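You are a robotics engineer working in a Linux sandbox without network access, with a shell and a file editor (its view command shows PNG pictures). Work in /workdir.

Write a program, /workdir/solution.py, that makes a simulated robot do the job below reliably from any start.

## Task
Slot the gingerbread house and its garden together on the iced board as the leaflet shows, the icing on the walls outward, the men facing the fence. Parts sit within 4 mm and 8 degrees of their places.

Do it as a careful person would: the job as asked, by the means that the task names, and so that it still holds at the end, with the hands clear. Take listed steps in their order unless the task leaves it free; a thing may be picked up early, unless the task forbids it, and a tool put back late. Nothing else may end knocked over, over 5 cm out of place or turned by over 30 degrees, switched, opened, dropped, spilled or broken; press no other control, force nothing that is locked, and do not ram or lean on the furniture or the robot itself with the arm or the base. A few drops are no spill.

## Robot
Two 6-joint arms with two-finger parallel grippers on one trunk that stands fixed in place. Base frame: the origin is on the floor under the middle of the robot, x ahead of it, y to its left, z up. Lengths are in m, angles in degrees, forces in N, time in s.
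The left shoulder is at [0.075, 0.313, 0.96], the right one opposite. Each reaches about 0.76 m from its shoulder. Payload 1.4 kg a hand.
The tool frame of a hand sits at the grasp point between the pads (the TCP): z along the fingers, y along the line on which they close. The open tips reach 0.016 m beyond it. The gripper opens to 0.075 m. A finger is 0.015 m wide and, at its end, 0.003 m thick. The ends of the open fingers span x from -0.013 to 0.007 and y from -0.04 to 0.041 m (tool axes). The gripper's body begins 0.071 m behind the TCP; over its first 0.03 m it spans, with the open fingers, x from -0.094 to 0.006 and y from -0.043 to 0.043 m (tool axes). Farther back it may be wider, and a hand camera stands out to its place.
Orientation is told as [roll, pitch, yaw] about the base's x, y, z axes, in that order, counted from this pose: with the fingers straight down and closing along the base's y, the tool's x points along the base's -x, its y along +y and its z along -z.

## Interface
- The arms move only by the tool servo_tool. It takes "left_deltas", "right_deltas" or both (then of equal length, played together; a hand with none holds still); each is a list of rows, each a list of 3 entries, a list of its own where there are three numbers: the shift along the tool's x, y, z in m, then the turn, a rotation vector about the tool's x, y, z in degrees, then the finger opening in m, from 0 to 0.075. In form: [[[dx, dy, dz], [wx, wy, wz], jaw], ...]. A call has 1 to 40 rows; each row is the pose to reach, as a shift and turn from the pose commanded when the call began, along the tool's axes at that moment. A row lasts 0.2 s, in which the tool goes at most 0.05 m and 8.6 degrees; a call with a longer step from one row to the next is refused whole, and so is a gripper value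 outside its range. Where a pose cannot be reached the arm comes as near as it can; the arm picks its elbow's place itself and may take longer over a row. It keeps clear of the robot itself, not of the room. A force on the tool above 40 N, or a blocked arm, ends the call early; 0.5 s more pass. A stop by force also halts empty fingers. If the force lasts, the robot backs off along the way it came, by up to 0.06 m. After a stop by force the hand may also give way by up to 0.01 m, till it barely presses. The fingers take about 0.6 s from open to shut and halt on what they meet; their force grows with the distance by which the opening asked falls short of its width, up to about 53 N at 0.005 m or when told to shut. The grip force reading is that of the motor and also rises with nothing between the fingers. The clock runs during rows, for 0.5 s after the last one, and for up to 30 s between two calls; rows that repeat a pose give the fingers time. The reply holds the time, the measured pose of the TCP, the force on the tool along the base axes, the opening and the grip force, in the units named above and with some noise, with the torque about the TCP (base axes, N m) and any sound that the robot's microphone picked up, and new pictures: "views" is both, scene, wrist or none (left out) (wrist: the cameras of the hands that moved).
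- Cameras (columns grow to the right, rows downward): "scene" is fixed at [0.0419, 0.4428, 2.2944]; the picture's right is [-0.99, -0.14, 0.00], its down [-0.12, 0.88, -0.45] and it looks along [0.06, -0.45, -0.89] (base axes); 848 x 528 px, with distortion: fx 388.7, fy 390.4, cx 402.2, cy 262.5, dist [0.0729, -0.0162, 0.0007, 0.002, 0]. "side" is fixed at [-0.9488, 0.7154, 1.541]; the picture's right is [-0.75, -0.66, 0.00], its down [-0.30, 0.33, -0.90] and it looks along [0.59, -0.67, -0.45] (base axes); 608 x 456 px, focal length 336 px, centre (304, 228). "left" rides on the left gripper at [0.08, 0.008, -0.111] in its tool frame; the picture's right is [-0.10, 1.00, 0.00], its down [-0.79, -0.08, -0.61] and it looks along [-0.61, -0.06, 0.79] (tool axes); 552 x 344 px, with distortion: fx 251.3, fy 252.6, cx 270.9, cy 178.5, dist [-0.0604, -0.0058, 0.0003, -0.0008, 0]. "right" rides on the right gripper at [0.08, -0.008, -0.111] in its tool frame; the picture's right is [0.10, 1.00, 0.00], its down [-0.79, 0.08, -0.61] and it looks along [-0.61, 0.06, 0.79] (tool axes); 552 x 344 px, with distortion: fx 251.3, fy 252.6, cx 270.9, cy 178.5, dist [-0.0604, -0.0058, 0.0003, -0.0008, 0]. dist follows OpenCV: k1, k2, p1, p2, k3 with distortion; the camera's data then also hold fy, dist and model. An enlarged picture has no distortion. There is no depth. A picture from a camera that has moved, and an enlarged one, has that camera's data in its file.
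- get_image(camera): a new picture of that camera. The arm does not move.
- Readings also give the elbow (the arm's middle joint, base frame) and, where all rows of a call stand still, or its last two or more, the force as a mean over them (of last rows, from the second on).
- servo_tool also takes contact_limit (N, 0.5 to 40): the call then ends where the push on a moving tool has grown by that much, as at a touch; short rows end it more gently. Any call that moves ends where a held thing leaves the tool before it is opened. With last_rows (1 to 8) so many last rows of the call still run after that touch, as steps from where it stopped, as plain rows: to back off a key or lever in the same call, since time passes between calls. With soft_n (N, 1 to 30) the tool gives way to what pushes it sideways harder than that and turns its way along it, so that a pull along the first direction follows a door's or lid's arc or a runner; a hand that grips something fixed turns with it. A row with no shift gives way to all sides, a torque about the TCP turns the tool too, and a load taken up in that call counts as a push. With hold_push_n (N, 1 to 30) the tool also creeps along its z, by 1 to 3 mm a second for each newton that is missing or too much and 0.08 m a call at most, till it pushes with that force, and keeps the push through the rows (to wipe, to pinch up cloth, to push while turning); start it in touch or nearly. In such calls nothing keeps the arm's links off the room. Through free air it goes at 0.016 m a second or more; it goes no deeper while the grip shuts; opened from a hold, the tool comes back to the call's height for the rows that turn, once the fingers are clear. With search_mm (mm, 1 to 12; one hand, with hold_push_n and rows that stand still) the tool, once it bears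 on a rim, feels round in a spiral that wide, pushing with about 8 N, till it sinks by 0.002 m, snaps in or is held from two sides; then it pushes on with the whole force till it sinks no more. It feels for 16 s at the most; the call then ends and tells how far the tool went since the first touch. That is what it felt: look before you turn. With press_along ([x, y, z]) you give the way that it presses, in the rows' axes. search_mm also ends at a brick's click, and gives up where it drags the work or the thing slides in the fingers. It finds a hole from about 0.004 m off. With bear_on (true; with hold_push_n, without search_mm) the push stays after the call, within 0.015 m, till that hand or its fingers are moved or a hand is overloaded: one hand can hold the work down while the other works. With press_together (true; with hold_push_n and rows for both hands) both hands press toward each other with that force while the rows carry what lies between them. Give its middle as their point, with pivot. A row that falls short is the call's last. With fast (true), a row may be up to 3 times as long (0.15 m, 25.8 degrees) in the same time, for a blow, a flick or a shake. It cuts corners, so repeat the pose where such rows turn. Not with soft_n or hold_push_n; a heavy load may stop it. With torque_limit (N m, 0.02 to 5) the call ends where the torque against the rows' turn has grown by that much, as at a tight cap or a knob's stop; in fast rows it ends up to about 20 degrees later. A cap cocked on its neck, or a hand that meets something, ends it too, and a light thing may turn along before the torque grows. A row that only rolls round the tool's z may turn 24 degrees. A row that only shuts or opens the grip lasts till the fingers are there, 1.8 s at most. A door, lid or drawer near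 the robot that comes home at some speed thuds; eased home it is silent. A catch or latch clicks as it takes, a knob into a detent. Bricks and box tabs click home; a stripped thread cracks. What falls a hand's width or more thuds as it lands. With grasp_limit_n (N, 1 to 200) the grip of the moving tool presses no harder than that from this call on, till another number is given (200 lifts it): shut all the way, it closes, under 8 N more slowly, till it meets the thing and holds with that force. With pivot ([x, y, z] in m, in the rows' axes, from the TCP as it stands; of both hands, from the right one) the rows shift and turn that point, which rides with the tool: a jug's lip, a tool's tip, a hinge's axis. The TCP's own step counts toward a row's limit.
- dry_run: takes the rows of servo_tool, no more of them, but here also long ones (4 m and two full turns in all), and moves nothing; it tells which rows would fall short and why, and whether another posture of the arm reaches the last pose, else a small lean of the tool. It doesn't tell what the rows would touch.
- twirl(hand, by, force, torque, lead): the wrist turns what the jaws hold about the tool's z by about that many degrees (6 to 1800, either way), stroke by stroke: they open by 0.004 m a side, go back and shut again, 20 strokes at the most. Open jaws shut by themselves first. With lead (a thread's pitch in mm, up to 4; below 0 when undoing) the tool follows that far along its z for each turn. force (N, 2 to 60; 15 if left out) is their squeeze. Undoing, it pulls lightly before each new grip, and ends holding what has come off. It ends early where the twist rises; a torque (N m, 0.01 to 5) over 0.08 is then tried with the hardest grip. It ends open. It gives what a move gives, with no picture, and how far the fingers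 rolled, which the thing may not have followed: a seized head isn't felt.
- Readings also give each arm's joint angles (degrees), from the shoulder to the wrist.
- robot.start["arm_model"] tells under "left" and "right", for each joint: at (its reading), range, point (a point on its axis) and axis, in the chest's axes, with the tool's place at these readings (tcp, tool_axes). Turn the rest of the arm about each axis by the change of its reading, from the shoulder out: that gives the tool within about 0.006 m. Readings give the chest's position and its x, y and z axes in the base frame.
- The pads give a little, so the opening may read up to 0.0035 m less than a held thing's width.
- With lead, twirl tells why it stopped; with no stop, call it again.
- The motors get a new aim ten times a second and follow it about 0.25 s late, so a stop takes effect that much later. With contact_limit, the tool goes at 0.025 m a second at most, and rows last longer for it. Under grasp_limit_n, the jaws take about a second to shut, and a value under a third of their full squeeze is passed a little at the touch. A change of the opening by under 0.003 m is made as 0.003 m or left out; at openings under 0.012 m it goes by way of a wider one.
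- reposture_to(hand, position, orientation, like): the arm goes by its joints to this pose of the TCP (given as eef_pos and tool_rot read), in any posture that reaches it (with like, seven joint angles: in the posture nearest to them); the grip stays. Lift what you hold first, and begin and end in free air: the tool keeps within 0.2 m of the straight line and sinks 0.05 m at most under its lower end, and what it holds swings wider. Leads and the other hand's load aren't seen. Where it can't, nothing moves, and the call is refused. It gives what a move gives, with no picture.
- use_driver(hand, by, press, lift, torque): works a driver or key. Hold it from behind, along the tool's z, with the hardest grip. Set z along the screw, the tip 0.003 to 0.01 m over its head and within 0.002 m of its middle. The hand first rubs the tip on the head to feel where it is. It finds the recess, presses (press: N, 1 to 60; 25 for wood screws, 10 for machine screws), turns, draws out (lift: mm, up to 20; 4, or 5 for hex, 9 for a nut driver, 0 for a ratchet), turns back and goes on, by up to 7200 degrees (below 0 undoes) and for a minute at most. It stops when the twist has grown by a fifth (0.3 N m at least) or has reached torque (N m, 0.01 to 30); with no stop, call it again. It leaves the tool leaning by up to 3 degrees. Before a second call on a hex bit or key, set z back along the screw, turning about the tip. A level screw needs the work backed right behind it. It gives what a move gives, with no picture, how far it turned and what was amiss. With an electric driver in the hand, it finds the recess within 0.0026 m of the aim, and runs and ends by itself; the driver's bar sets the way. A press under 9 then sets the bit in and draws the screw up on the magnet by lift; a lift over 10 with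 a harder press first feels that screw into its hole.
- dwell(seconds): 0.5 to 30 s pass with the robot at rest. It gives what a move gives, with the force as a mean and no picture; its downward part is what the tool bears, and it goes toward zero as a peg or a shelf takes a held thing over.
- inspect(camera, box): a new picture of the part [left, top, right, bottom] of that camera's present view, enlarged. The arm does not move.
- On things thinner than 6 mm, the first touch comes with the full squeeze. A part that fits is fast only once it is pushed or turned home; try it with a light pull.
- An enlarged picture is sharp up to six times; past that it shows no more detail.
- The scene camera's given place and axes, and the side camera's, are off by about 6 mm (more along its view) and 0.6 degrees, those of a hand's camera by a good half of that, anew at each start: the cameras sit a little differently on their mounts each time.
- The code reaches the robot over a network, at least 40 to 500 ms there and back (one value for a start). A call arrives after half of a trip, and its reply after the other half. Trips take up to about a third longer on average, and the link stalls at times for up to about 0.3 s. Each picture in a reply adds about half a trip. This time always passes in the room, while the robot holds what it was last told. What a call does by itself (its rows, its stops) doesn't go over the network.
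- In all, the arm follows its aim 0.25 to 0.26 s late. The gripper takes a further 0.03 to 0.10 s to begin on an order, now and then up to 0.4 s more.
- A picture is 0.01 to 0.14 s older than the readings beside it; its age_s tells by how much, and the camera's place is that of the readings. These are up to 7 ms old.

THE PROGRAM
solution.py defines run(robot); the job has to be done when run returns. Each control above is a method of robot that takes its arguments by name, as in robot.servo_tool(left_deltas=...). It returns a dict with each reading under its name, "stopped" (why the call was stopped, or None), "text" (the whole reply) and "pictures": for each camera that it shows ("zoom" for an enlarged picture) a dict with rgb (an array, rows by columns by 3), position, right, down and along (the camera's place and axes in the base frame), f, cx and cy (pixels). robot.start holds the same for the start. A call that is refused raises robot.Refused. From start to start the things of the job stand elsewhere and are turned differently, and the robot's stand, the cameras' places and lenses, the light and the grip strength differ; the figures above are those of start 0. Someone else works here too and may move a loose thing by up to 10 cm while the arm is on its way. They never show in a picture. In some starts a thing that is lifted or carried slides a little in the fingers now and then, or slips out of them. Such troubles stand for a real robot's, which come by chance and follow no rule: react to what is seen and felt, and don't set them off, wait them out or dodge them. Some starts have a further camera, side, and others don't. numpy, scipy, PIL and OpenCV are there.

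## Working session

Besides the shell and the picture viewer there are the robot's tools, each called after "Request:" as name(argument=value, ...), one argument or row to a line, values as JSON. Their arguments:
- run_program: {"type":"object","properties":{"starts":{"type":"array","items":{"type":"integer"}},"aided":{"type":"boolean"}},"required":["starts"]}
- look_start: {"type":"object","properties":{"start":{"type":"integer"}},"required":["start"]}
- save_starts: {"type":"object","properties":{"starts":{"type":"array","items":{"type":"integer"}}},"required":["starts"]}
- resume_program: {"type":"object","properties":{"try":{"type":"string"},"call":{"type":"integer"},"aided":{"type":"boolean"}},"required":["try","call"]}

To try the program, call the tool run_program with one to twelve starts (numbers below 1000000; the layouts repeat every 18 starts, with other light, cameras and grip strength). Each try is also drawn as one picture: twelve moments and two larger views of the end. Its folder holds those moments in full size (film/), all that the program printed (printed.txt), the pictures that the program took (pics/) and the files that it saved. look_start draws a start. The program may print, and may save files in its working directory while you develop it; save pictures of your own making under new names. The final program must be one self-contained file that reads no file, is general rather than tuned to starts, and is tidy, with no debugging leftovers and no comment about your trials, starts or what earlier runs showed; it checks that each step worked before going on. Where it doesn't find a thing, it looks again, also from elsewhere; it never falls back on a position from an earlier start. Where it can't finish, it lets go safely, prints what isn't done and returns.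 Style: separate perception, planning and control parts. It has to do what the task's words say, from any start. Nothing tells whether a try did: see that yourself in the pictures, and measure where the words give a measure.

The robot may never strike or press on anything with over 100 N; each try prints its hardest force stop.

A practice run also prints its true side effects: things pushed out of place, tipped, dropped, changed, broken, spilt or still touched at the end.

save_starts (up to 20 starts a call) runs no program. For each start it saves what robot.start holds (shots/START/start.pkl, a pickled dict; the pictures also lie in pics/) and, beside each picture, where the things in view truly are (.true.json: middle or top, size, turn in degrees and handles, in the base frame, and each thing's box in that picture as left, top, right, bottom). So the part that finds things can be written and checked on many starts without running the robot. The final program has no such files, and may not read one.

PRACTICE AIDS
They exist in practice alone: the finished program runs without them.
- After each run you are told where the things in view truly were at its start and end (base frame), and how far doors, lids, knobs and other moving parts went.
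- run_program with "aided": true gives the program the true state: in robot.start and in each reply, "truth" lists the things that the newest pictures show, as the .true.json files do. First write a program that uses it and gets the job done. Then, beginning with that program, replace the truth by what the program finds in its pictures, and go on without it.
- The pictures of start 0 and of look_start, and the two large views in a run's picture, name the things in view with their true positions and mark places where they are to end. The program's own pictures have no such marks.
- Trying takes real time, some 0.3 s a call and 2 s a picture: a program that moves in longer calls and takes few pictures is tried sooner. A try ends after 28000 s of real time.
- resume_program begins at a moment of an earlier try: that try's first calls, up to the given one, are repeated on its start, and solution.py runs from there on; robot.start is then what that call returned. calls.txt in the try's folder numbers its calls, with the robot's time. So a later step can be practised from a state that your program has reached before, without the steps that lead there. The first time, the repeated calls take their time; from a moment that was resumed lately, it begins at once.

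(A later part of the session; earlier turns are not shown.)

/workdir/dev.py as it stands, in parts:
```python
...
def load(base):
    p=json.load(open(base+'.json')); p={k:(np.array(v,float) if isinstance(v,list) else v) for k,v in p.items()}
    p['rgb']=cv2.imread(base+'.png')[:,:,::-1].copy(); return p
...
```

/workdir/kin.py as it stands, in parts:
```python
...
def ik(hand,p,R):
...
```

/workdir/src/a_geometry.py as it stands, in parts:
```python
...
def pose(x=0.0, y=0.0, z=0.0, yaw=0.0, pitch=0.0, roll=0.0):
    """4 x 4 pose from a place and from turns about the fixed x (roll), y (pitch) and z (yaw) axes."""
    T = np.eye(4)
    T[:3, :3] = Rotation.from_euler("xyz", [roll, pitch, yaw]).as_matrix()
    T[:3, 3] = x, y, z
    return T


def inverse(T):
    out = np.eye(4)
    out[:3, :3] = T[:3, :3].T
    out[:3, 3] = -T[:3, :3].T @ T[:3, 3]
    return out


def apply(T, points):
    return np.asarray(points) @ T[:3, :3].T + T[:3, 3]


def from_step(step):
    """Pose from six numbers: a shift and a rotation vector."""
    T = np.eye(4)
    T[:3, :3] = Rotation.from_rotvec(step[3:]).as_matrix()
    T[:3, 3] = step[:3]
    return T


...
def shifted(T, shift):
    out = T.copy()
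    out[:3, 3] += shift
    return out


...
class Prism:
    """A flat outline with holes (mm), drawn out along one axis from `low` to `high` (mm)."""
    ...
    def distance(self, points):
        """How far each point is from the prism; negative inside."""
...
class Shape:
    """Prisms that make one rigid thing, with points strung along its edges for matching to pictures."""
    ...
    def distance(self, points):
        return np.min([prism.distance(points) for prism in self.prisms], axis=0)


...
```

View /workdir/v/a.png

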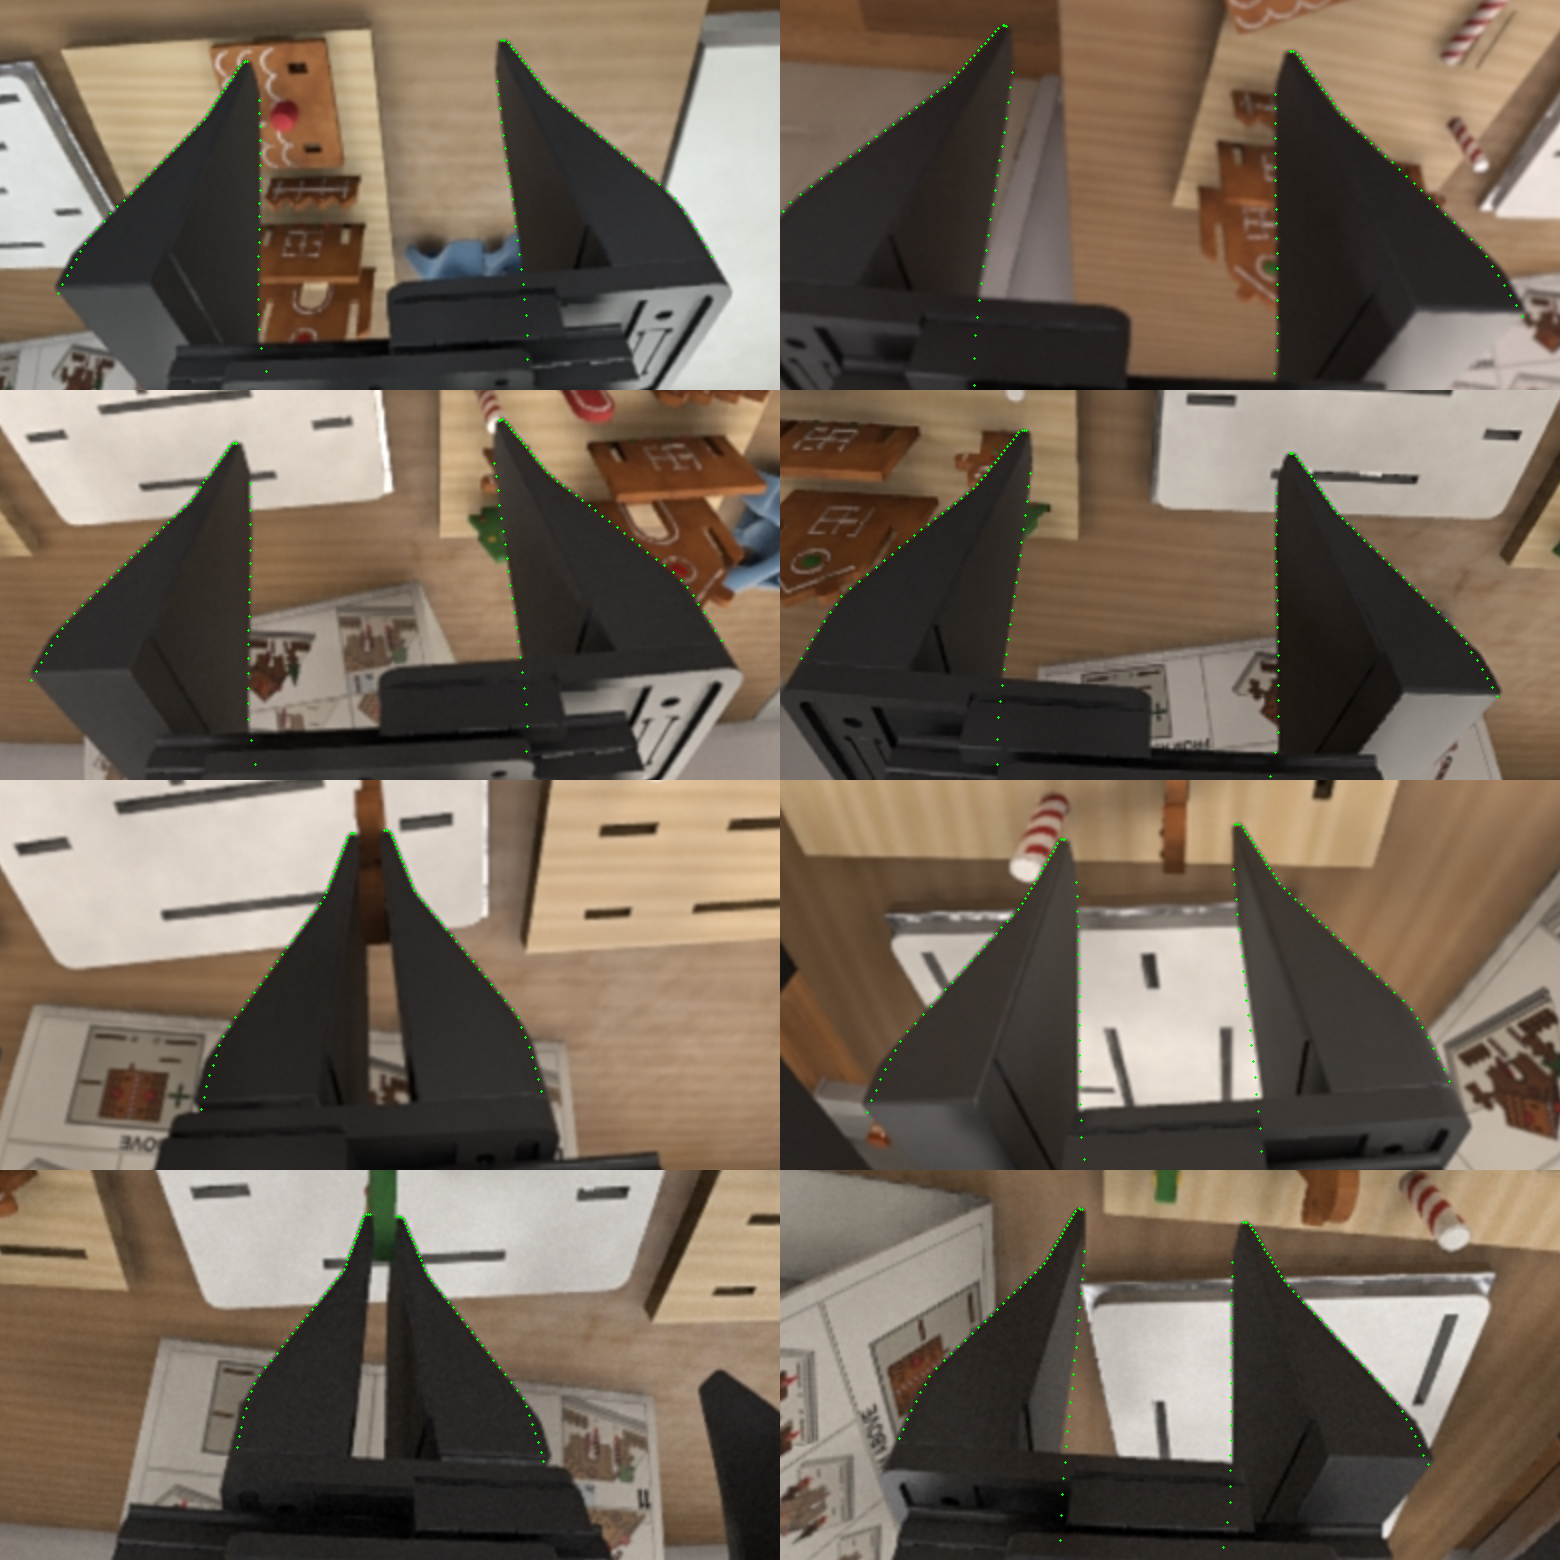

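```bash
cd /workdir
for r in 007 008; do echo == $r; sed -n '/^def run/,$p' runs/${r}_start0/solution.py; head -c 2500 runs/${r}_start0/printed.txt; done; python3 - <<'E'
import pickle,numpy as np
for n in (0,3,7,11):
    st=pickle.load(open(f'shots/{n}/start.pkl','rb')); print(st['chest position'],st['arm_model']['left']['point'][0],st['arm_model']['left']['point'][1],st['arm_model']['right']['point'][0],st['left_eef_pos'],st['right_eef_pos'])
print(st.keys()); print(st['arm_model']['left'])
E
```

```text
== 007
def run(robot):
    L=Arm(robot,'left'); R=Arm(robot,'right')
    def tr(r):
        r=robot.get_image(camera='scene'); print([(t['name'][-8:],t['centre'],t['yaw']) for t in r['truth'][:3]])
    L.gj([0.28,0.27,0.9],[0,0,0],jaw=0); L.show('a')
    L.go([0.28,0.27,0.769],[0,0,0],step=0.015); L.show('a')
    for x in np.arange(0.29,0.39,0.01):
        L.go([x,0.27,0.769],[0,0,0],step=0.004); L.show('pushL')
    tr(0)
    L.go([0.33,0.27,0.9],[0,0,0])
    R.gj([0.28,-0.265,0.9],[0,0,0],jaw=0); R.go([0.28,-0.265,0.769],[0,0,0],step=0.015)
    for x in np.arange(0.30,0.41,0.01):
        R.go([x,-0.265,0.769],[0,0,0],step=0.004); R.show('pushR')
    tr(0)
    R.go([0.33,-0.265,0.9],[0,0,0])
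    L.gj([0.29,0.13,0.9],[0,-15,0]); L.go([0.29,0.13,0.772],[0,-15,0],step=0.015)
    for x in np.arange(0.31,0.47,0.015):
        L.go([x,0.13,0.772],[0,-15,0],step=0.004); L.show('pushB')
    tr(0)
    L.go([0.35,0.15,0.9],[0,-15,0])
a 4.7 [0.2798, 0.2716, 0.8985] err [-0.2  1.6 -1.4] dq [-0.48  0.92 -0.44  0.52 -0.3  -0.98] [2.5, 0.5, 0.8] 0.0 None
a 7.4 [0.282, 0.2706, 0.7739] err [2.  0.6 4.9] dq [-0.28 -1.02 -0.23  0.85 -0.3  -0.58] [0.1, 1.1, 1.2] 0.0 None
pushL 8.9 [0.2869, 0.2703, 0.7698] err [-3.1  0.3  0.8] dq [-0.15 -0.88  0.96 -0.38 -0.3  -0.45] [-1.8, -0.4, 1.2] 0.0 None
pushL 10.5 [0.2994, 0.2693, 0.7705] err [-0.6 -0.7  1.5] dq [ 0.07 -0.94  0.89 -0.65 -0.3  -0.23] [-1.8, 0.6, 1.1] 0.0 None
pushL 12.0 [0.3067, 0.2693, 0.77] err [-3.3 -0.7  1. ] dq [ 0.07 -0.89  0.96 -0.37 -0.3  -0.13] [-2.7, 0.0, 0.4] 0.0 None
pushL 13.6 [0.3084, 0.2696, 0.7707] err [-11.6  -0.4   1.7] dq [ 0.16 -0.74  1.17  1.27 -0.3   0.06] [-3.9, 1.3, 1.1] 0.0 None
pushL 15.1 [0.3251, 0.2683, 0.7722] err [-4.9 -1.7  3.2] dq [ 0.24 -1.    0.72  0.58 -0.3   0.24] [-2.0, -0.3, 1.0] 0.0 None
pushL 16.6 [0.335, 0.2682, 0.7725] err [-5.  -1.8  3.5] dq [ 0.21 -1.07  0.83  0.64 -0.3   0.31] [-2.7, -0.2, 1.3] 0.0 None
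pushL 18.1 [0.3438, 0.268, 0.7718] err [-6.2 -2.   2.8] dq [ 0.27 -1.05  1.08  0.46 -0.3   0.47] [-2.1, -0.1, 1.4] 0.0 None
pushL 19.7 [0.3573, 0.2674, 0.7722] err [-2.7 -2.6  3.2] dq [ 0.32 -1.04  0.79 -0.05 -0.3   0.52] [-3.1, -0.3, 1.7] 0.0 None
pushL 21.2 [0.3665, 0.2673, 0.7719] err [-3.5 -2.7  2.9] dq [ 0.36 -1.05  0.86  0.09 -0.3   0.56] [-2.7, 0.5, 0.9] 0.0 None
pushL 22.7 [0.3783, 0.2663, 0.7722] err [-1.7 -3.7  3.2] dq [ 0.49 -1.08  0.9  -0.42 -0.3   0.69] [-2.7, -1.3, 0.0] 0.0 None
pushL 24.3 [0.3904, 0.2661, 0.7723] err [ 0.4 -3.9  3.3] dq [ 0.41 -1.03  0.81 -0.57 -0.3   0.61] [-3.5, -0.1, 1.1] 0.0 None
[('ke board', [0.447, 0.038, 0.752], -87.0), ('or gable', [0.564, 0.375, 0.807], -90.0), ('ow gable', [0.561, -0.329, 0.807], -94.0)]
pushR 35.4 [0.2979, -0.2635, 0.7694] err [-2.1  1.5  0.4] dq [ 0.17 -0.72  0.94 -0.61 -0.3   0.37] [-1.6, -1.1, 0.0] 0.0 None
pushR 37.0 [0.306, -0.2629, 0.7697] err [-4.   2.1  0.7] dq [ 0.31 -0.77  1.   -0.33 -0.2   0.61] [-2.8, -0.3, 0.4] 0.0 None
pushR 38.5 [0.3072, -0.2631, 0.7706] err [-12.8   1.9   1.6] dq [ 0.53 -0.73  1.31  1.32 -0.2   0.73] [-3.9, 0.5, 1.1] 0.0 None
pushR 40.0 [0.308, -0.2629, 0.7712] err [-22.    2.1   2.2] dq [ 0.64 -0.78  1.76  2.72 -0.3   0.94] [-4.5, 0.6, 1.3] 0.0 None
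pushR 41.6 [0.3088, -0.2632, 0.7717] err [-31.2   1.8   2.7] dq [ 0.73 -0.65  1.96  4.38 -0.5   1.03] [-6.3, 0.9, 1.1] 0.0 None
pushR 43.1 [0.3176, -0.2633, 0.7721] err [-32.4   1.7   3.1] dq [ 0.52 -0.42  1.72  5.01 -0.8   0.82] [-5.1, 0.5, 1.2] 0.0 None
pus== 008
def run(robot):
    L=Arm(robot,'left'); R=Arm(robot,'right')
    def tr(r):
        r=robot.get_image(camera='scene'); print([(t['name'][-8:],t['centre'],t['yaw']) for t in r['truth'][:3]])
    L.gj([0.28,0.27,0.9],[0,0,0],jaw=0)
    L.go([0.28,0.27,0.758],[0,0,0],step=0.015); L.show('a')
    for x in np.arange(0.30,0.42,0.02):
        L.go([x,0.27,0.758],[0,0,0],step=0.004); L.show('pushL')
    tr(0)
    L.go([0.29,0.27,0.77],[0,0,0]);L.go([0.29,0.27,0.9],[0,0,0])
    R.gj([0.28,-0.265,0.9],[0,0,0],jaw=0); R.go([0.28,-0.265,0.764],[0,0,0],step=0.015)
    R.go([0.45,-0.265,0.764],[0,0,0],step=0.004); R.show('pushR')
    tr(0)
    R.go([0.36,-0.265,0.77],[0,0,0]);R.go([0.33,-0.265,0.9],[0,0,0])
    L.gj([0.29,0.16,0.9],[0,-15,0]); L.go([0.29,0.16,0.77],[0,-15,0],step=0.015)
    L.go([0.52,0.15,0.77],[0,-15,0],step=0.004); L.show('pushB')
    L.go([0.56,0.10,0.77],[0,-25,0],step=0.004); L.show('pushB')
    tr(0)
    L.go([0.4,0.17,0.9],[0,-15,0])
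a 7.6 [0.2822, 0.2706, 0.7628] err [2.2 0.6 4.8] dq [-0.28 -1.08 -0.22  0.81 -0.3  -0.58] [0.0, 1.1, 1.2] 0.0 None
pushL 9.6 [0.2952, 0.27, 0.7593] err [-4.8  0.   1.3] dq [-0.03 -0.83  1.02  0.01 -0.3  -0.23] [-2.3, -0.6, 1.3] 0.0 None
pushL 11.9 [0.2984, 0.2706, 0.7601] err [-21.6   0.6   2.1] dq [ 0.16 -0.69  1.72  2.57 -0.3   0.06] [-4.3, 0.3, 1.6] 0.0 None
pushL 14.0 [0.3144, 0.2694, 0.7615] err [-25.6  -0.6   3.5] dq [ 0.41 -0.69  1.59  3.79 -0.3   0.31] [-5.1, -0.8, 1.6] 0.0 None
pushL 16.1 [0.3381, 0.2678, 0.763] err [-21.9  -2.2   5. ] dq [ 0.52 -1.04  1.47  3.57 -0.4   0.62] [-5.5, 0.2, 2.7] 0.0 None
pushL 18.3 [0.3564, 0.2671, 0.7638] err [-23.6  -2.9   5.8] dq [ 0.49 -0.98  1.38  4.09 -0.6   0.69] [-5.5, -0.7, 2.7] 0.0 None
pushL 20.4 [0.3757, 0.267, 0.7644] err [-24.3  -3.    6.4] dq [ 0.43 -1.12  1.48  4.24 -0.7   0.63] [-6.0, -1.1, 2.6] 0.0 None
[('ke board', [0.447, 0.038, 0.752], -87.0), ('or gable', [0.614, 0.408, 0.807], -81.0), ('ow gable', [0.561, -0.329, 0.807], -94.0)]
pushR 41.8 [0.4196, -0.261, 0.7697] err [-30.4   4.    5.7] dq [ 0.49 -0.87  1.76  5.11 -0.9   0.69] [-7.4, 0.8, 2.7] 0.0 None
[('ke board', [0.447, 0.038, 0.752], -87.0), ('or gable', [0.614, 0.408, 0.807], -81.0), ('ow gable', [0.667, -0.344, 0.807], -98.0)]
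pushB 65.1 [0.4786, 0.1643, 0.7771] err [-41.4  14.3   7.1] dq [ 0.22 -1.92  1.96  9.05  0.79 -0.  ] [-10.3, 2.9, 4.9] 0.0 None
pushB 69.5 [0.5081, 0.1461, 0.7769] err [-51.9  46.1   6.9] dq [-1.27 -2.29  1.45 15.05  3.47 -1.91] [-10.4, 6.3, 11.3] 0.0 None
[('ke board', [0.555, -0.002, 0.752], -116.0), ('or gable', [0.614, 0.408, 0.807], -81.0), ('ow gable', [0.666, -0.36, 0.807], -99.0)]
[0.0, 0.0, 0.96] [0.06, 0.3, -0.0409] [0.0754, 0.3127, 0.0] [0.06, -0.3, -0.0409] [0.2425, 0.4872, 0.9604] [0.2818, -0.4395, 0.9593]
[-0.0, 0.0, 0.9601] [0.06, 0.3, -0.0409] [0.0771, 0.2896, 0.0] [0.06, -0.3, -0.0409] [0.3115, 0.1217, 0.9899] [0.3511, -0.178, 0.9621]
[0.0001, 0.0001, 0.9601] [0.06, 0.3, -0.0409] [0.0788, 0.2932, 0.0] [0.06, -0.3, -0.0409] [0.3523, 0.1813, 0.9626] [0.3512, -0.1773, 0.9621]
[0.0001, -0.0, 0.9601] [0.06, 0.3, -0.0409] [0.0765, 0.3113, 0.0] [0.06, -0.3, -0.0409] [0.258, 0.467, 0.9594] [0.2684, -0.4593, 0.9595]
dict_keys(['stopped', 'text', 'time_s', 'left_eef_pos', 'left_tool_rot', 'left_ft_force', 'left_torque', 'left_grip_width', 'left_grasp_force', 'left_joint angles', 'left_elbow', 'right_eef_pos', 'right_tool_rot', 'right_ft_force', 'right_torque', 'right_grip_width', 'right_grasp_force', 'right_joint angles', 'right_elbow', 'chest position', 'chest axes', 'pictures', 'arm_model'])
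{'at': [-34.44, 5.49, 0.0, 103.62, 71.43, 90.34, -34.06], 'range': [[-148.0, 173.0], [-88.0, 118.0], [0.0, 0.0], [2.0, 175.0], [-88.0, 88.0], [2.0, 178.0], [-118.0, 118.0]], 'point': [[0.06, 0.3, -0.0409], [0.0765, 0.3113, 0.0], [0.0765, 0.3113, 0.0], [0.0973, 0.3256, 0.2628], [0.3044, 0.4676, 0.2393], [0.3364, 0.4896, 0.1649], [0.3035, 0.4672, 0.13]], 'axis': [[0.0, 0.0, -1.0], [-0.5656, 0.8247, 0.0], [0.0, 0.0, 0.0], [-0.5656, 0.8247, 0.0], [-0.5656, 0.8247, 0.0], [0.8247, 0.5656, -0.0095], [0.0112, 0.0004, 0.9999]], 'slides': [False, False, False, False, False, False, False], 'tcp': [0.258, 0.4669, -0.0005], 'tool_axes': [[-0.9999, -0.0066, 0.0112], [-0.0066, 1.0, -0.0004], [-0.0112, -0.0004, -0.9999]]}
```

```bash
cd /workdir
cat > src/b_robot.py <<'E'


# ======================================================================================
# The robot: links of an arm, and the shape of a gripper
# ======================================================================================
# Joints: base turn, shoulder, elbow, wrist pitch, wrist yaw, roll. `side` is 1 for left, -1 for right.

SIDES = {"left": 1, "right": -1}
ARM_BASE = np.array([0.06, 0.3, 0.96])
SHOULDER_OUT, UPPER_ARM, WRIST, HAND_LENGTH, TCP_OUT = 0.02, 0.264, 0.074, 0.1663, 0.044
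FOREARM, FOREARM_BEND = np.hypot(0.245, 0.06), np.arctan2(0.06, 0.245)
JOINT_RANGE = np.array([[-148, 173], [-88, 118], [2, 175], [-88, 88], [2, 178], [-118, 118]]) * DEG
CAMERA_MOUNTS = {"left": from_step([0.08, 0.008, -0.11, -0.4965, -0.546, 1.6025]),
                 "right": from_step([0.08, -0.008, -0.11, -0.5335, -0.483, 1.416])}
WIDE_OPEN = 0.075


def dot(a, b):
    return (a * b).sum(-1)


def arm_plane(azimuth):
    """The level directions along the arm and across it."""
    cos, sin = np.cos(azimuth), np.sin(azimuth)
    return np.stack([cos, sin, 0 * cos], -1), np.stack([-sin, cos, 0 * cos], -1)


def tool_pose(side, joints):
    """Pose of the tool for one set of joint angles or for an array of them."""
    turn, shoulder, elbow, pitch, yaw, roll = (np.asarray(joints)[..., k, None] for k in range(6))
    out, across = arm_plane(-side * turn[..., 0])
    fore, lean, swing = shoulder + elbow - FOREARM_BEND, np.pi - shoulder - elbow - pitch, side * (yaw - np.pi / 2)
    down = np.sin(lean) * out - np.cos(lean) * UP
    wrist = (ARM_BASE * [1, side, 1] + (SHOULDER_OUT + UPPER_ARM * np.sin(shoulder) + FOREARM * np.sin(fore)) * out
             + (UPPER_ARM * np.cos(shoulder) + FOREARM * np.cos(fore)) * UP + WRIST * down)
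    z = np.cos(swing) * down + np.sin(swing) * across
    back = -np.cos(lean) * out - np.sin(lean) * UP
    x = np.cos(roll) * back - side * np.sin(roll) * np.cross(z, back)
    T = np.zeros(z.shape[:-1] + (4, 4))
    T[..., :3, :] = np.stack([x, np.cross(z, x), z, wrist + HAND_LENGTH * z + TCP_OUT * x], -1)
    T[..., 3, 3] = 1
    return T


def joint_angles(side, T):
    """Joint angles for one pose of the tool or for an array of them. Out of reach, the arm is straight."""
    x, z = T[..., :3, 0], T[..., :3, 2]
    wrist = T[..., :3, 3] - HAND_LENGTH * z - TCP_OUT * x - ARM_BASE * [1, side, 1]
    azimuth = np.arctan2(wrist[..., 1], wrist[..., 0])
    out, across = arm_plane(azimuth)
    lean = np.arctan2(dot(z, out), -z[..., 2])
    far = dot(wrist, out) - SHOULDER_OUT - WRIST * np.sin(lean)
    high = wrist[..., 2] + WRIST * np.cos(lean)
    bend = np.arccos(np.clip((far ** 2 + high ** 2 - UPPER_ARM ** 2 - FOREARM ** 2) / (2 * UPPER_ARM * FOREARM), -1, 1))
    shoulder = np.arctan2(far, high) - np.arctan2(FOREARM * np.sin(bend), UPPER_ARM + FOREARM * np.cos(bend))
    elbow = bend + FOREARM_BEND
    back = -np.cos(lean)[..., None] * out - np.sin(lean)[..., None] * UP
    return np.stack([-side * azimuth, shoulder, elbow, np.pi - shoulder - elbow - lean,
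                     np.pi / 2 + side * np.arcsin(np.clip(dot(z, across), -1, 1)),
                     -side * np.arctan2(dot(x, np.cross(z, back)), dot(x, back))], -1)


def joint_margin(joints):
    """Degrees by which the joints keep off their stops, and the elbow off the straight arm."""
    stops = np.minimum(joints - JOINT_RANGE[:, 0], JOINT_RANGE[:, 1] - joints).min(-1)
    return np.minimum(stops, (joints[..., 2] - FOREARM_BEND) / 2 - 6 * DEG) / DEG


def jacobian(side, joints):
    """Shift and turn of the tool, in its own axes, for a unit turn of each joint."""
    here = tool_pose(side, joints)
    return np.array([gap(here, T) for T in tool_pose(side, joints + np.eye(6) * 1e-5)]).T / 1e-5


# A finger (mm, tool frame): the x of its flat front, its thickness by z, and the x of its back by z.
FINGER_FRONT, FINGER_END = 5.4, 13.7
FINGER_THICKNESS = [(2.9, FINGER_END), (2.9, 12), (7.6, -14), (14.4, -30), (22.7, -50), (23.3, -58), (23.3, -66)]
FINGER_BACK = [(-6.6, FINGER_END), (-9.4, 10), (-18.1, 0), (-27.9, -15), (-37.4, -30), (-48.5, -45), (-72, -55),
               (-94, -66)]


def finger_shape(side):
    """The two faces of a finger that make its outline for the hand's camera, with its pad at y = 0."""
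    front = [(0, -66), (0, FINGER_END), *((side * y, z) for y, z in FINGER_THICKNESS)]
    pad = [(FINGER_FRONT, -66), (FINGER_FRONT, FINGER_END), *FINGER_BACK]
    return Shape(Prism(front, [], "x", FINGER_FRONT - 0.2, FINGER_FRONT, BLACK),
                 Prism(pad, [], "y", min(0, side * 0.2), max(0, side * 0.2), BLACK))


def box_points(low, high, spacing):
    axes = [np.linspace(a, b, int(np.ceil((b - a) / spacing)) + 1) for a, b in zip(low, high)]
    grid = np.stack(np.meshgrid(*axes), -1).reshape(-1, 3)
    return grid[((grid == low) | (grid == high)).any(1)]


def gripper_points(opening):
    """Points over the outside of the fingers, the gripper's body and its camera."""
    parts = [box_points((-94, -58, -110), (10, 58, -68), 15), box_points((-80, -38, -200), (-8, 38, -110), 24),
             box_points((62, -32, -146), (108, 32, -98), 12)]
    for z in (16, 12, 8, 4, 0, -5, -10, -16, -22, -29, -36, -44, -52, -60):
        thick, back = (np.interp(-z, [-p[1] for p in line], [p[0] for p in line])
                       for line in (FINGER_THICKNESS, FINGER_BACK))
        ring = box_points((back, 0, z), (FINGER_FRONT + 1, thick, z), 6 if z > -20 else 10) + [0, opening / MM / 2, 0]
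        parts += [ring, ring * [1, -1, 1]]
    return np.vstack(parts) * MM
E
cat > /tmp/feas.py <<'E'
import sys; sys.path.insert(0,'/workdir')
from lib import *
import kin,itertools
q=np.array([0.3,0.5,1.6,0.9,1.2,0.7])
for h,s in SIDES.items():
    T=tool_pose(s,q); print(np.abs(joint_angles(s,T)-q).max(), np.abs(kin.ik(h,T[:3,3],T[:3,:3])[0]-q).max())
print(len(gripper_points(0.02)))
def P(x,y,z=0,yaw=0): return pose(x*MM,y*MM,z*MM,yaw*DEG)
def roofgoal(s):
    return P(0,40,0,0 if s>0 else 180)@pose(0,0,(APEX-12)*MM,0,ROOF_PITCH)@P(24.5-ROOF_HOLE,0)
def plate_grasps(spots):
    out=[]
    for (x,z),f,t in itertools.product(spots,(0,180),range(-50,51,5)):
        out.append((P(x,0,z,f)@pose(pitch=t*DEG)@FINGERS_DOWN,abs(t),(x,z,f,t)))
    return out
def round_grasps(x,z,tmax):
    return [(P(x,0,z,f)@pose(pitch=t*DEG)@FINGERS_DOWN,abs(t),(f,t)) for f in range(0,360,15) for t in range(-tmax,tmax+1,10)]
steps=[('dgable',DOOR_GABLE,['left'],[(0,0)],[P(0,4,-12)],plate_grasps([(0,113)]),25),
('wgable',WINDOW_GABLE,['right'],[(0,0)],[P(0,76,-12,180)],plate_grasps([(0,113)]),25),
('wall-',WALL,['left','right'],[(0,-60)],[P(-40,40,0,-90)],plate_grasps([(0,64)]),92),
('wall+',WALL,['left','right'],[(0,-60)],[P(40,40,0,90)],plate_grasps([(0,64)]),92),
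('door',DOOR,['left'],[(70,-115)],[P(19,-17,-12,90)],plate_grasps([(0,48)]),25),
('roof-',ROOF,['left','right'],[None],[roofgoal(-1)],round_grasps(KNOB,22,40),25),
('roof+',ROOF,['left','right'],[None],[roofgoal(1)],round_grasps(KNOB,22,40),25),
('stick',RIDGE_STICK,['right'],[None],[P(0,40,125,90)],plate_grasps([(0,8)]),20),
('stree',SHORT_TREE,['left'],[(115,0)],[P(-108,35,-12)],plate_grasps([(0,48)]),25),
('ttree',TALL_TREE,['right'],[(115,0)],[P(-108,35,0,90),P(-108,35,0,-90)],plate_grasps([(0,72)]),66),
('man+',MAN,['left','right'],[(115,-60)],[P(108,20,-12)],plate_grasps([(0,68)]),25),
('man-',MAN,['left','right'],[(115,-60)],[P(-70,-45,-12)],plate_grasps([(0,68)]),25),
('fence-',FENCE,['left','right'],[(-15,-115)],[P(-88,-90,-12)],plate_grasps([(0,34)]),25),
('fence+',FENCE,['left','right'],[(-15,-115)],[P(88,-90,-12)],plate_grasps([(0,34)]),25),
('post-',POST,['left','right'],[None],[P(-28,-90,-12)],round_grasps(0,52,30),25),
('post+',POST,['left','right'],[None],[P(28,-90,-12)],round_grasps(0,52,30),25)]
G=gripper_points(0.02)
def clear(T,obs):
    p=apply(T,G); d=p[:,2].min()
    for sh,W in obs:
        l=apply(inverse(W),p); near=((l>sh.box[0]-0.012)&(l<sh.box[1]+0.012)).all(1)
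        if near.any(): d=min(d,sh.distance(l[near]).min())
    return d
obs=[];free=[]
for n,sh,hands,home,goals,gr,lift in steps:
    ok=[(g,c) for g in goals for c in gr if clear(g@c[0],obs)>0.004]
    free.append(ok); obs.append((sh,goals[0])); print(n,len(ok),len(gr)*len(goals), [c[2][2:] for g,c in ok] if n in('door',) else '')
pickle.dump(0,open('/tmp/x','wb'))
def table(B,gx,tmax=35):
    row=[]
    for (n,sh,hands,home,goals,gr,lift),ok in zip(steps,free):
        best=[]
        for h in hands:
            s=SIDES[h]; ok2=[(g,c) for g,c in ok if c[1]<=tmax]
            T=np.array([B@g@c[0] for g,c in ok2]); T2=T.copy(); T2[:,2,3]+=lift*MM
            m=np.minimum(joint_margin(joint_angles(s,T)),joint_margin(joint_angles(s,T2)))
            if home[0] is not None:
                R=pose(gx,0.35*s,0.757,-np.pi/2)@P(home[0][0]*s,home[0][1],-12); T=np.array([R@c[0] for g,c in ok2]); T2=T.copy(); T2[:,2,3]+=0.022
                m=np.minimum(m,np.minimum(joint_margin(joint_angles(s,T)),joint_margin(joint_angles(s,T2))))
            best.append(m.max())
        row.append(best)
    r=[];i=0
    while i<len(row):
        if len(row[i])==2: a,b=row[i],row[i+1]; r.append(max(min(a[0],b[1]),min(a[1],b[0]))); i+=2
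        else: r.append(row[i][0]); i+=1
    return np.round(r).astype(int)
if __name__=='__main__':
  print('dg wg wall door roof stick stree ttree man fence post')
  for yaw in(-90,180,0):
    for x in(0.30,0.34,0.38,0.42,0.46,0.5):
        print(yaw,x,*[table(pose(x,y,0.764,yaw*DEG),0.464) for y in(-0.05,0,0.05)])
E
python3 /tmp/feas.py
```

```text
4.440892098500626e-16 6.661338147750939e-16
4.440892098500626e-16 6.661338147750939e-16
926
dgable 42 42 
wgable 42 42 
wall- 4 42 
wall+ 4 42 
door 0 42 []
roof- 216 216 
roof+ 216 216 
stick 0 42 
stree 18 42 
ttree 0 84 
man+ 23 42 
man- 24 42 
fence- 34 42 
fence+ 33 42 
post- 100 168 
post+ 100 168 
dg wg wall door roof stick stree ttree man fence postTraceback (most recent call last):
  File "/tmp/feas.py", line 68, in <module>
    print(yaw,x,*[table(pose(x,y,0.764,yaw*DEG),0.464) for y in(-0.05,0,0.05)])
                  ~~~~~^^^^^^^^^^^^^^^^^^^^^^^^^^^^^^^
  File "/tmp/feas.py", line 52, in table
    T=np.array([B@g@c[0] for g,c in ok2]); T2=T.copy(); T2[:,2,3]+=lift*MM
                                                        ~~^^^^^^^
IndexError: too many indices for array: array is 1-dimensional, but 3 were indexed
```

```bash
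cd /workdir && cat > /tmp/f2.py <<'E'
exec(open('/tmp/feas.py').read().split('obs=[];free')[0])
obs=[]
for n,sh,hands,home,goals,gr,lift in steps:
    if n in('wall+','door','stick','ttree','stree','man+','man-'):
        print(n,obs[-1][1][:3,3])
        for f in(0,180): print(f,[(c[2][3],round(clear(goals[0]@c[0],obs)*1000)) for c in gr if c[2][2]==f and c[2][3]%10==0])
    obs.append((sh,goals[0]))
print(apply(roofgoal(1),[[-.043,0,0],[.043,0,0],[-.043,0,.007],[.043,0,.007]])*1000)
print(G.min(0),G.max(0))
E
python3 /tmp/f2.py
```

```text
4.440892098500626e-16 6.661338147750939e-16
4.440892098500626e-16 6.661338147750939e-16
926
wall+ [-0.04  0.04  0.  ]
0 [(-50, -2), (-40, -1), (-30, 1), (-20, 7), (-10, 0), (0, -3), (10, -3), (20, -3), (30, -3), (40, -3), (50, -3)]
180 [(-50, -2), (-40, -1), (-30, 1), (-20, 7), (-10, 0), (0, -3), (10, -3), (20, -3), (30, -3), (40, -3), (50, -3)]
door [0.04 0.04 0.  ]
0 [(-50, -1), (-40, -1), (-30, -3), (-20, -3), (-10, -3), (0, -3), (10, -3), (20, -3), (30, -3), (40, -3), (50, -3)]
180 [(-50, -3), (-40, -3), (-30, -3), (-20, -3), (-10, -3), (0, -1), (10, 1), (20, 2), (30, 2), (40, 2), (50, 1)]
stick [0.0356 0.04   0.0831]
0 [(-50, 3), (-40, 2), (-30, 2), (-20, 2), (-10, 2), (0, 2), (10, 2), (20, 2), (30, 2), (40, 2), (50, 3)]
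180 [(-50, 3), (-40, 2), (-30, 2), (-20, 2), (-10, 2), (0, 2), (10, 2), (20, 2), (30, 2), (40, 2), (50, 3)]
stree [0.    0.04  0.125]
0 [(-50, 16), (-40, 20), (-30, 19), (-20, 14), (-10, 0), (0, -4), (10, -3), (20, -3), (30, -3), (40, -3), (50, -4)]
180 [(-50, -3), (-40, -5), (-30, -3), (-20, -3), (-10, 1), (0, 3), (10, 19), (20, 19), (30, 19), (40, 20), (50, 8)]
ttree [-0.108  0.035 -0.012]
0 [(-50, 4), (-40, 2), (-30, -1), (-20, -1), (-10, 0), (0, 0), (10, 0), (20, -1), (30, -1), (40, 2), (50, 2)]
180 [(-50, 4), (-40, 2), (-30, -1), (-20, -1), (-10, 0), (0, 0), (10, 0), (20, -1), (30, -1), (40, 2), (50, 2)]
man+ [-0.108  0.035  0.   ]
0 [(-50, -5), (-40, -1), (-30, -7), (-20, 0), (-10, 6), (0, 40), (10, 39), (20, 39), (30, 39), (40, 40), (50, 28)]
180 [(-50, 29), (-40, 22), (-30, 21), (-20, 18), (-10, 15), (0, -1), (10, -5), (20, -3), (30, -3), (40, -4), (50, -3)]
man- [ 0.108  0.02  -0.012]
0 [(-50, 15), (-40, 15), (-30, 12), (-20, 9), (-10, -2), (0, -2), (10, -3), (20, -3), (30, -3), (40, -1), (50, -3)]
180 [(-50, -3), (-40, -4), (-30, 2), (-20, 6), (-10, 9), (0, 11), (10, 12), (20, 13), (30, 14), (40, 15), (50, 15)]
[[  2.6812  40.     110.7502]
 [ 68.561   40.      55.4705]
 [  7.1807  40.     116.1126]
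 [ 73.0605  40.      60.8328]]
[-0.094 -0.058 -0.2  ] [0.108 0.058 0.016]
```

```bash
cd /workdir && sed -i 's/box_points((-94, -58, -110), (10, 58, -68), 15)/box_points((-94, -45, -110), (8, 45, -70), 15)/' src/b_robot.py && python3 - <<'E'
import re
s=open('/tmp/feas.py').read()
s=s.replace("plate_grasps([(0,64)])","plate_grasps([(0,68),(-12,68),(12,68)])").replace("plate_grasps([(0,48)]),25),\n('roof-'","plate_grasps([(0,52),(-5,52),(5,52)]),25),\n('roof-'").replace("plate_grasps([(0,8)])","plate_grasps([(0,11)])").replace("plate_grasps([(0,72)])","plate_grasps([(0,78)])").replace("gripper_points(0.02)\ndef","gripper_points(0.016)\ndef").replace(">0.004]",">0.003]")
s=s.replace("[c[2][2:] for g,c in ok] if n in('door',)","[c[2] for g,c in ok] if n in('door','ttree','wall+')")
open('/tmp/feas.py','w').write(s)
E
python3 /tmp/feas.py
```

```text
4.440892098500626e-16 6.661338147750939e-16
4.440892098500626e-16 6.661338147750939e-16
886
dgable 42 42 
wgable 42 42 
wall- 20 126 
wall+ 20 126 [(0, 68, 0, -30), (0, 68, 0, -25), (0, 68, 0, -20), (0, 68, 0, -15), (0, 68, 180, -30), (0, 68, 180, -25), (0, 68, 180, -20), (0, 68, 180, -15), (-12, 68, 0, -15), (-12, 68, 0, -10), (-12, 68, 0, -5), (-12, 68, 180, -40), (-12, 68, 180, -35), (-12, 68, 180, -30), (12, 68, 0, -40), (12, 68, 0, -35), (12, 68, 0, -30), (12, 68, 180, -15), (12, 68, 180, -10), (12, 68, 180, -5)]
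door 16 126 [(0, 52, 180, 20), (0, 52, 180, 25), (0, 52, 180, 30), (0, 52, 180, 35), (-5, 52, 0, -50), (-5, 52, 180, 0), (-5, 52, 180, 5), (-5, 52, 180, 10), (-5, 52, 180, 15), (-5, 52, 180, 20), (-5, 52, 180, 25), (-5, 52, 180, 30), (-5, 52, 180, 35), (-5, 52, 180, 40), (-5, 52, 180, 45), (-5, 52, 180, 50)]
roof- 216 216 
roof+ 216 216 
stick 26 42 
stree 19 42 
ttree 84 84 [(0, 78, 0, -50), (0, 78, 0, -45), (0, 78, 0, -40), (0, 78, 0, -35), (0, 78, 0, -30), (0, 78, 0, -25), (0, 78, 0, -20), (0, 78, 0, -15), (0, 78, 0, -10), (0, 78, 0, -5), (0, 78, 0, 0), (0, 78, 0, 5), (0, 78, 0, 10), (0, 78, 0, 15), (0, 78, 0, 20), (0, 78, 0, 25), (0, 78, 0, 30), (0, 78, 0, 35), (0, 78, 0, 40), (0, 78, 0, 45), (0, 78, 0, 50), (0, 78, 180, -50), (0, 78, 180, -45), (0, 78, 180, -40), (0, 78, 180, -35), (0, 78, 180, -30), (0, 78, 180, -25), (0, 78, 180, -20), (0, 78, 180, -15), (0, 78, 180, -10), (0, 78, 180, -5), (0, 78, 180, 0), (0, 78, 180, 5), (0, 78, 180, 10), (0, 78, 180, 15), (0, 78, 180, 20), (0, 78, 180, 25), (0, 78, 180, 30), (0, 78, 180, 35), (0, 78, 180, 40), (0, 78, 180, 45), (0, 78, 180, 50), (0, 78, 0, -50), (0, 78, 0, -45), (0, 78, 0, -40), (0, 78, 0, -35), (0, 78, 0, -30), (0, 78, 0, -25), (0, 78, 0, -20), (0, 78, 0, -15), (0, 78, 0, -10), (0, 78, 0, -5), (0, 78, 0, 0), (0, 78, 0, 5), (0, 78, 0, 10), (0, 78, 0, 15), (0, 78, 0, 20), (0, 78, 0, 25), (0, 78, 0, 30), (0, 78, 0, 35), (0, 78, 0, 40), (0, 78, 0, 45), (0, 78, 0, 50), (0, 78, 180, -50), (0, 78, 180, -45), (0, 78, 180, -40), (0, 78, 180, -35), (0, 78, 180, -30), (0, 78, 180, -25), (0, 78, 180, -20), (0, 78, 180, -15), (0, 78, 180, -10), (0, 78, 180, -5), (0, 78, 180, 0), (0, 78, 180, 5), (0, 78, 180, 10), (0, 78, 180, 15), (0, 78, 180, 20), (0, 78, 180, 25), (0, 78, 180, 30), (0, 78, 180, 35), (0, 78, 180, 40), (0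, 78, 180, 45), (0, 78, 180, 50)]
man+ 23 42 
man- 25 42 
fence- 38 42 
fence+ 34 42 
post- 112 168 
post+ 113 168 
dg wg wall door roof stick stree ttree man fence post
-90 0.3 [23 27 31 12 47 43 34 29 39 30 47] [25 27 34 10 49 37 34 22 39 32 49] [26 27 31  7 47 31 34  9 39 30 47]
-90 0.34 [21 27 29  5 48 40 34 27 39 29 48] [24 27 32  2 49 34 34 18 39 32 49] [25 26 29 -2 48 27 34  2 37 29 48]
-90 0.38 [18 26 27 -1 48 36 33 23 37 29 47] [22 24 30 -5 49 30 34 13 37 32 49] [24 18 27 -9 48 23 34 -3 34 29 47]
-90 0.42 [16 20 22 -6 44 31 30 18 34 28 44] [ 18  15  28 -10  46  25  32   3  33  30  49] [ 22   7  22 -15  44  17  33  -6  32  28  44]
-90 0.46 [ 12  11  14 -11  38  26  25  10  29  26  40] [ 16   5  22 -15  40  19  27  -6  29  29  45] [ 18  -1  14 -20  38   9  29  -6  27  26  40]
-90 0.5 [  3   2   1 -15  32  19  15  -6  25  22  36] [ 10  -6  14 -19  34  10  19  -6  21  27  40] [ 13  -6   1 -24  32  -6  22  -6  18  22  36]
180 0.3 [ 27  27  23 -19  20  48  -6  32  26  31  46] [ 27  27  23 -11  19  45   5  31  26  27  40] [27 27 23  0 18 42 17 29 26 25 33]
180 0.34 [ 27  27  22 -14  13  44  -6  29  22  28  43] [27 27 23 -6 11 41 -6 27 22 24 37] [27 27 23  4  8 37  4 22 25 18 30]
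180 0.38 [ 26  27  17 -10   4  39  -6  22  22  26  40] [27 27 22 -3 -4 36 -6 19 22 21 34] [27 27 20  7 -9 32 -6 13 21 15 26]
180 0.42 [25 27 14 -7 -6 33 -6 16 21 23 36] [27 27 17  0 -7 30 -6  9 15 18 29] [27 27 19  9 -8 27 -6  2 17 11 21]
180 0.46 [19 27 10 -4 -6 27 -6  6 16 19 31] [26 27 13  3 -7 24 -6  3 11 15 24] [27 27  9 11 -8 19 -6 -6 14  8 14]
180 0.5 [12 27  0 -2 -6 18 -6 -6  1 15 25] [21 27 -6  5 -7 15 -6 -6  8 11 17] [26 25 -6 12 -8  8 -6 -6 11  4  3]
0 0.3 [23 25 23 15 18 43 34 33 22 25 31] [25 21 23 25 19 39 34 33 18 27 38] [26 16 23 33 20 34 34 33 19 31 45]
0 0.34 [21 23 23  6  8 39 34 33 18 18 28] [25 18 23 20 11 35 34 33 16 24 36] [25 13 22 28 13 29 34 33 17 28 42]
0 0.38 [18 21 20 -6 -9 34 34 33  6 15 24] [23 16 22 12 -4 30 34 33  3 21 32] [25 11 17 22  4 24 34 31 14 26 39]
0 0.42 [16 18 19 -6 -8 28 34 33 -6 11 19] [20 13 17 -6 -7 24 34 33 -6 18 28] [23  8 14 14 -6 17 34 31 -6 23 35]
0 0.46 [13 16  9 -6 -8 21 34 33 -6  8 13] [17 10 13 -6 -7 16 34 31 -6 15 23] [19 -6 10 -6 -6  6 34 29 -6 19 30]
0 0.5 [10 12 -6 -6 -8 11 32 31 -6  4 -1] [13  5 -6 -6 -7  1 34 29 -6 11 16] [16 -6  0 -6 -6 -6 34 24 -6 15 25]
```

```bash
cd /workdir && cat > /tmp/f3.py <<'E'
src=open('/tmp/feas.py').read().split("if __name__")[0].replace("range(-50,51,5)","range(-60,61,5)").replace("round_grasps(KNOB,22,40)","round_grasps(KNOB,22,50)").replace("[c[2] for g,c in ok] if n in('door','ttree','wall+')","[c[2] for g,c in ok] if n in('door',)")
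exec(src)
print('dg wg wall door roof stick stree ttree man fence post')
for n in range(18):
    t=json.load(open(f'shots/{n}/pics/000_scene.true.json'))['things']
    b=t[0]; g=[x for x in t if x['name']=='door gable']; w=[x for x in t if x['name']=='window gable']
    B=pose(b['centre'][0],b['centre'][1],0.764,b['yaw']*DEG)
    best=max(((min(table(shifted(B,[dx,dy,0]),0.464,55)),dx,dy) for dx in np.arange(-0.2,0.01,0.02) for dy in(-0.04,0,0.04)),key=lambda a:min(a[0],16)-20*np.hypot(a[1],a[2]))
    print(n,b['centre'][:2],b['yaw'],g[0]['centre'][:2] if g else '',w[0]['centre'][:2] if w else '',table(B,0.464,55),np.round(best,2))
for gx in(.464,.49,.514,.54,.564): print(gx,table(pose(.36,0,.764,-np.pi/2),gx,35),table(pose(.36,0,.764,-np.pi/2),gx,55))
E
python3 /tmp/f3.py | tail -45
```

```text
4.440892098500626e-16 6.661338147750939e-16
4.440892098500626e-16 6.661338147750939e-16
886
dgable 50 50 
wgable 50 50 
wall- 20 150 
wall+ 20 150 
door 18 150 [(0, 52, 180, 20), (0, 52, 180, 25), (0, 52, 180, 30), (0, 52, 180, 35), (-5, 52, 0, -55), (-5, 52, 0, -50), (-5, 52, 180, 0), (-5, 52, 180, 5), (-5, 52, 180, 10), (-5, 52, 180, 15), (-5, 52, 180, 20), (-5, 52, 180, 25), (-5, 52, 180, 30), (-5, 52, 180, 35), (-5, 52, 180, 40), (-5, 52, 180, 45), (-5, 52, 180, 50), (-5, 52, 180, 55)]
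roof- 247 264 
roof+ 247 264 
stick 32 50 
stree 20 50 
ttree 100 100 
man+ 27 50 
man- 29 50 
fence- 38 50 
fence+ 34 50 
post- 112 168 
post+ 113 168 
dg wg wall door roof stick stree ttree man fence post
0 [0.447, 0.038] -87.0 [0.564, 0.375] [0.561, -0.329] [18 13 24  4 46 31 31 13 28 27 43] [18.   -0.16  0.  ]
1 [0.384, -0.027] -88.0 [0.514, 0.325] [0.512, -0.389] [20 24 29  4 49 44 34 24 37 29 49] [16.   -0.08 -0.04]
2 [0.404, 0.038] -85.0 [0.464, 0.375] [0.444, -0.312] [23 18 26  4 48 36 34 17 32 29 47] [16.  -0.1  0. ]
3 [0.433, -0.01] -93.0 [0.514, 0.325] [0.51, -0.367] [17 21 26  4 48 37 29 18 33 29 47] [20.   -0.18  0.  ]
4 [0.428, 0.06] 180.0 [0.514, 0.375] [0.474, -0.327] [27 27 18 12 15 35 -6 14 17  9 18] [18.   -0.1   0.04]
5 [0.444, -0.012] -85.0 [0.514, 0.325] [0.514, -0.368] [16 15 26  4 49 38 31 21 31 29 45] [16.   -0.12 -0.04]
6 [0.484, -0.084] 12.0 [0.614, 0.275] [0.595, -0.415] [ 6 17  9 -6 -6 24 27 33 -6 -6 -6] [18.   -0.2   0.04]
7 [0.456, -0.011] -89.0 [0.514, 0.325] [0.486, -0.367] [16 15 26  4 48 36 28 18 29 29 44] [16.   -0.16 -0.04]
8 [0.541, 0.041] -86.0 [0.614, 0.375] [0.58, -0.326] [ 6 -6 -6  4 35 17 18 -6  9 19 32] [ 8.   -0.2  -0.04]
9 [0.396, -0.035] -172.0 [0.514, 0.325] [0.499, -0.366] [26 27 20  4 23 36 -6 21 22 24 38] [ 4.   -0.08  0.04]
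10 [0.332, 0.061] 180.0 [0.464, 0.375] [0.467, -0.3] [27 27 23  7 33 47 10 26 25 22 29] [17.   -0.    0.04]
11 [0.463, -0.032] -179.0 [0.564, 0.325] [0.563, -0.355] [24 27 12  4  9 32 -6 11 11 18 28] [ 4.   -0.16  0.04]
12 [0.328, -0.015] -178.0 [0.464, 0.325] [0.442, -0.391] [27 27 23  4 35 46 -6 29 24 27 41] [ 4.   -0.04  0.  ]
13 [0.493, -0.126] -16.0 [0.614, 0.225] [0.619, -0.468] [ 6 14 -6 -6  8 34 30 33 -6  2 -6] [ 7.   -0.2   0.04]
14 [0.376, -0.021] -82.0 [0.464, 0.325] [0.464, -0.365] [21 24 29  8 48 45 34 26 36 29 49] [16.   -0.04  0.  ]
15 [0.343, 0.038] -14.0 [0.464, 0.375] [0.455, -0.319] [25 17 23 27 30 44 34 33 17 29 44] [17. -0.  0.]
16 [0.443, 0.089] -87.0 [0.514, 0.425] [0.513, -0.262] [22  9 16  4 45 24 33 -6 26 24 38] [19.   -0.16 -0.04]
17 [0.503, -0.016] -90.0 [0.564, 0.325] [0.574, -0.35] [ 9  7 17  4 44 30 21 14 25 24 39] [13.   -0.2  -0.04]
0.464 [23 26 31 -1 48 32 34 16 39 32 49] [23 26 31  4 48 42 34 23 39 32 49]
0.49 [21 23 31 -1 48 32 30 16 38 32 49] [21 23 31  5 48 42 30 23 38 32 49]
0.514 [17 19 31 -1 48 32 25 16 35 32 49] [17 19 31  7 48 42 25 23 35 32 49]
0.54 [12 13 31 -1 48 32 19 16 31 31 49] [12 13 31  8 48 42 19 17 31 31 49]
0.564 [ 4  3 26 -1 48 32 12  9 26 31 49] [ 4  3 26  9 48 42 12  9 26 31 49]
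```

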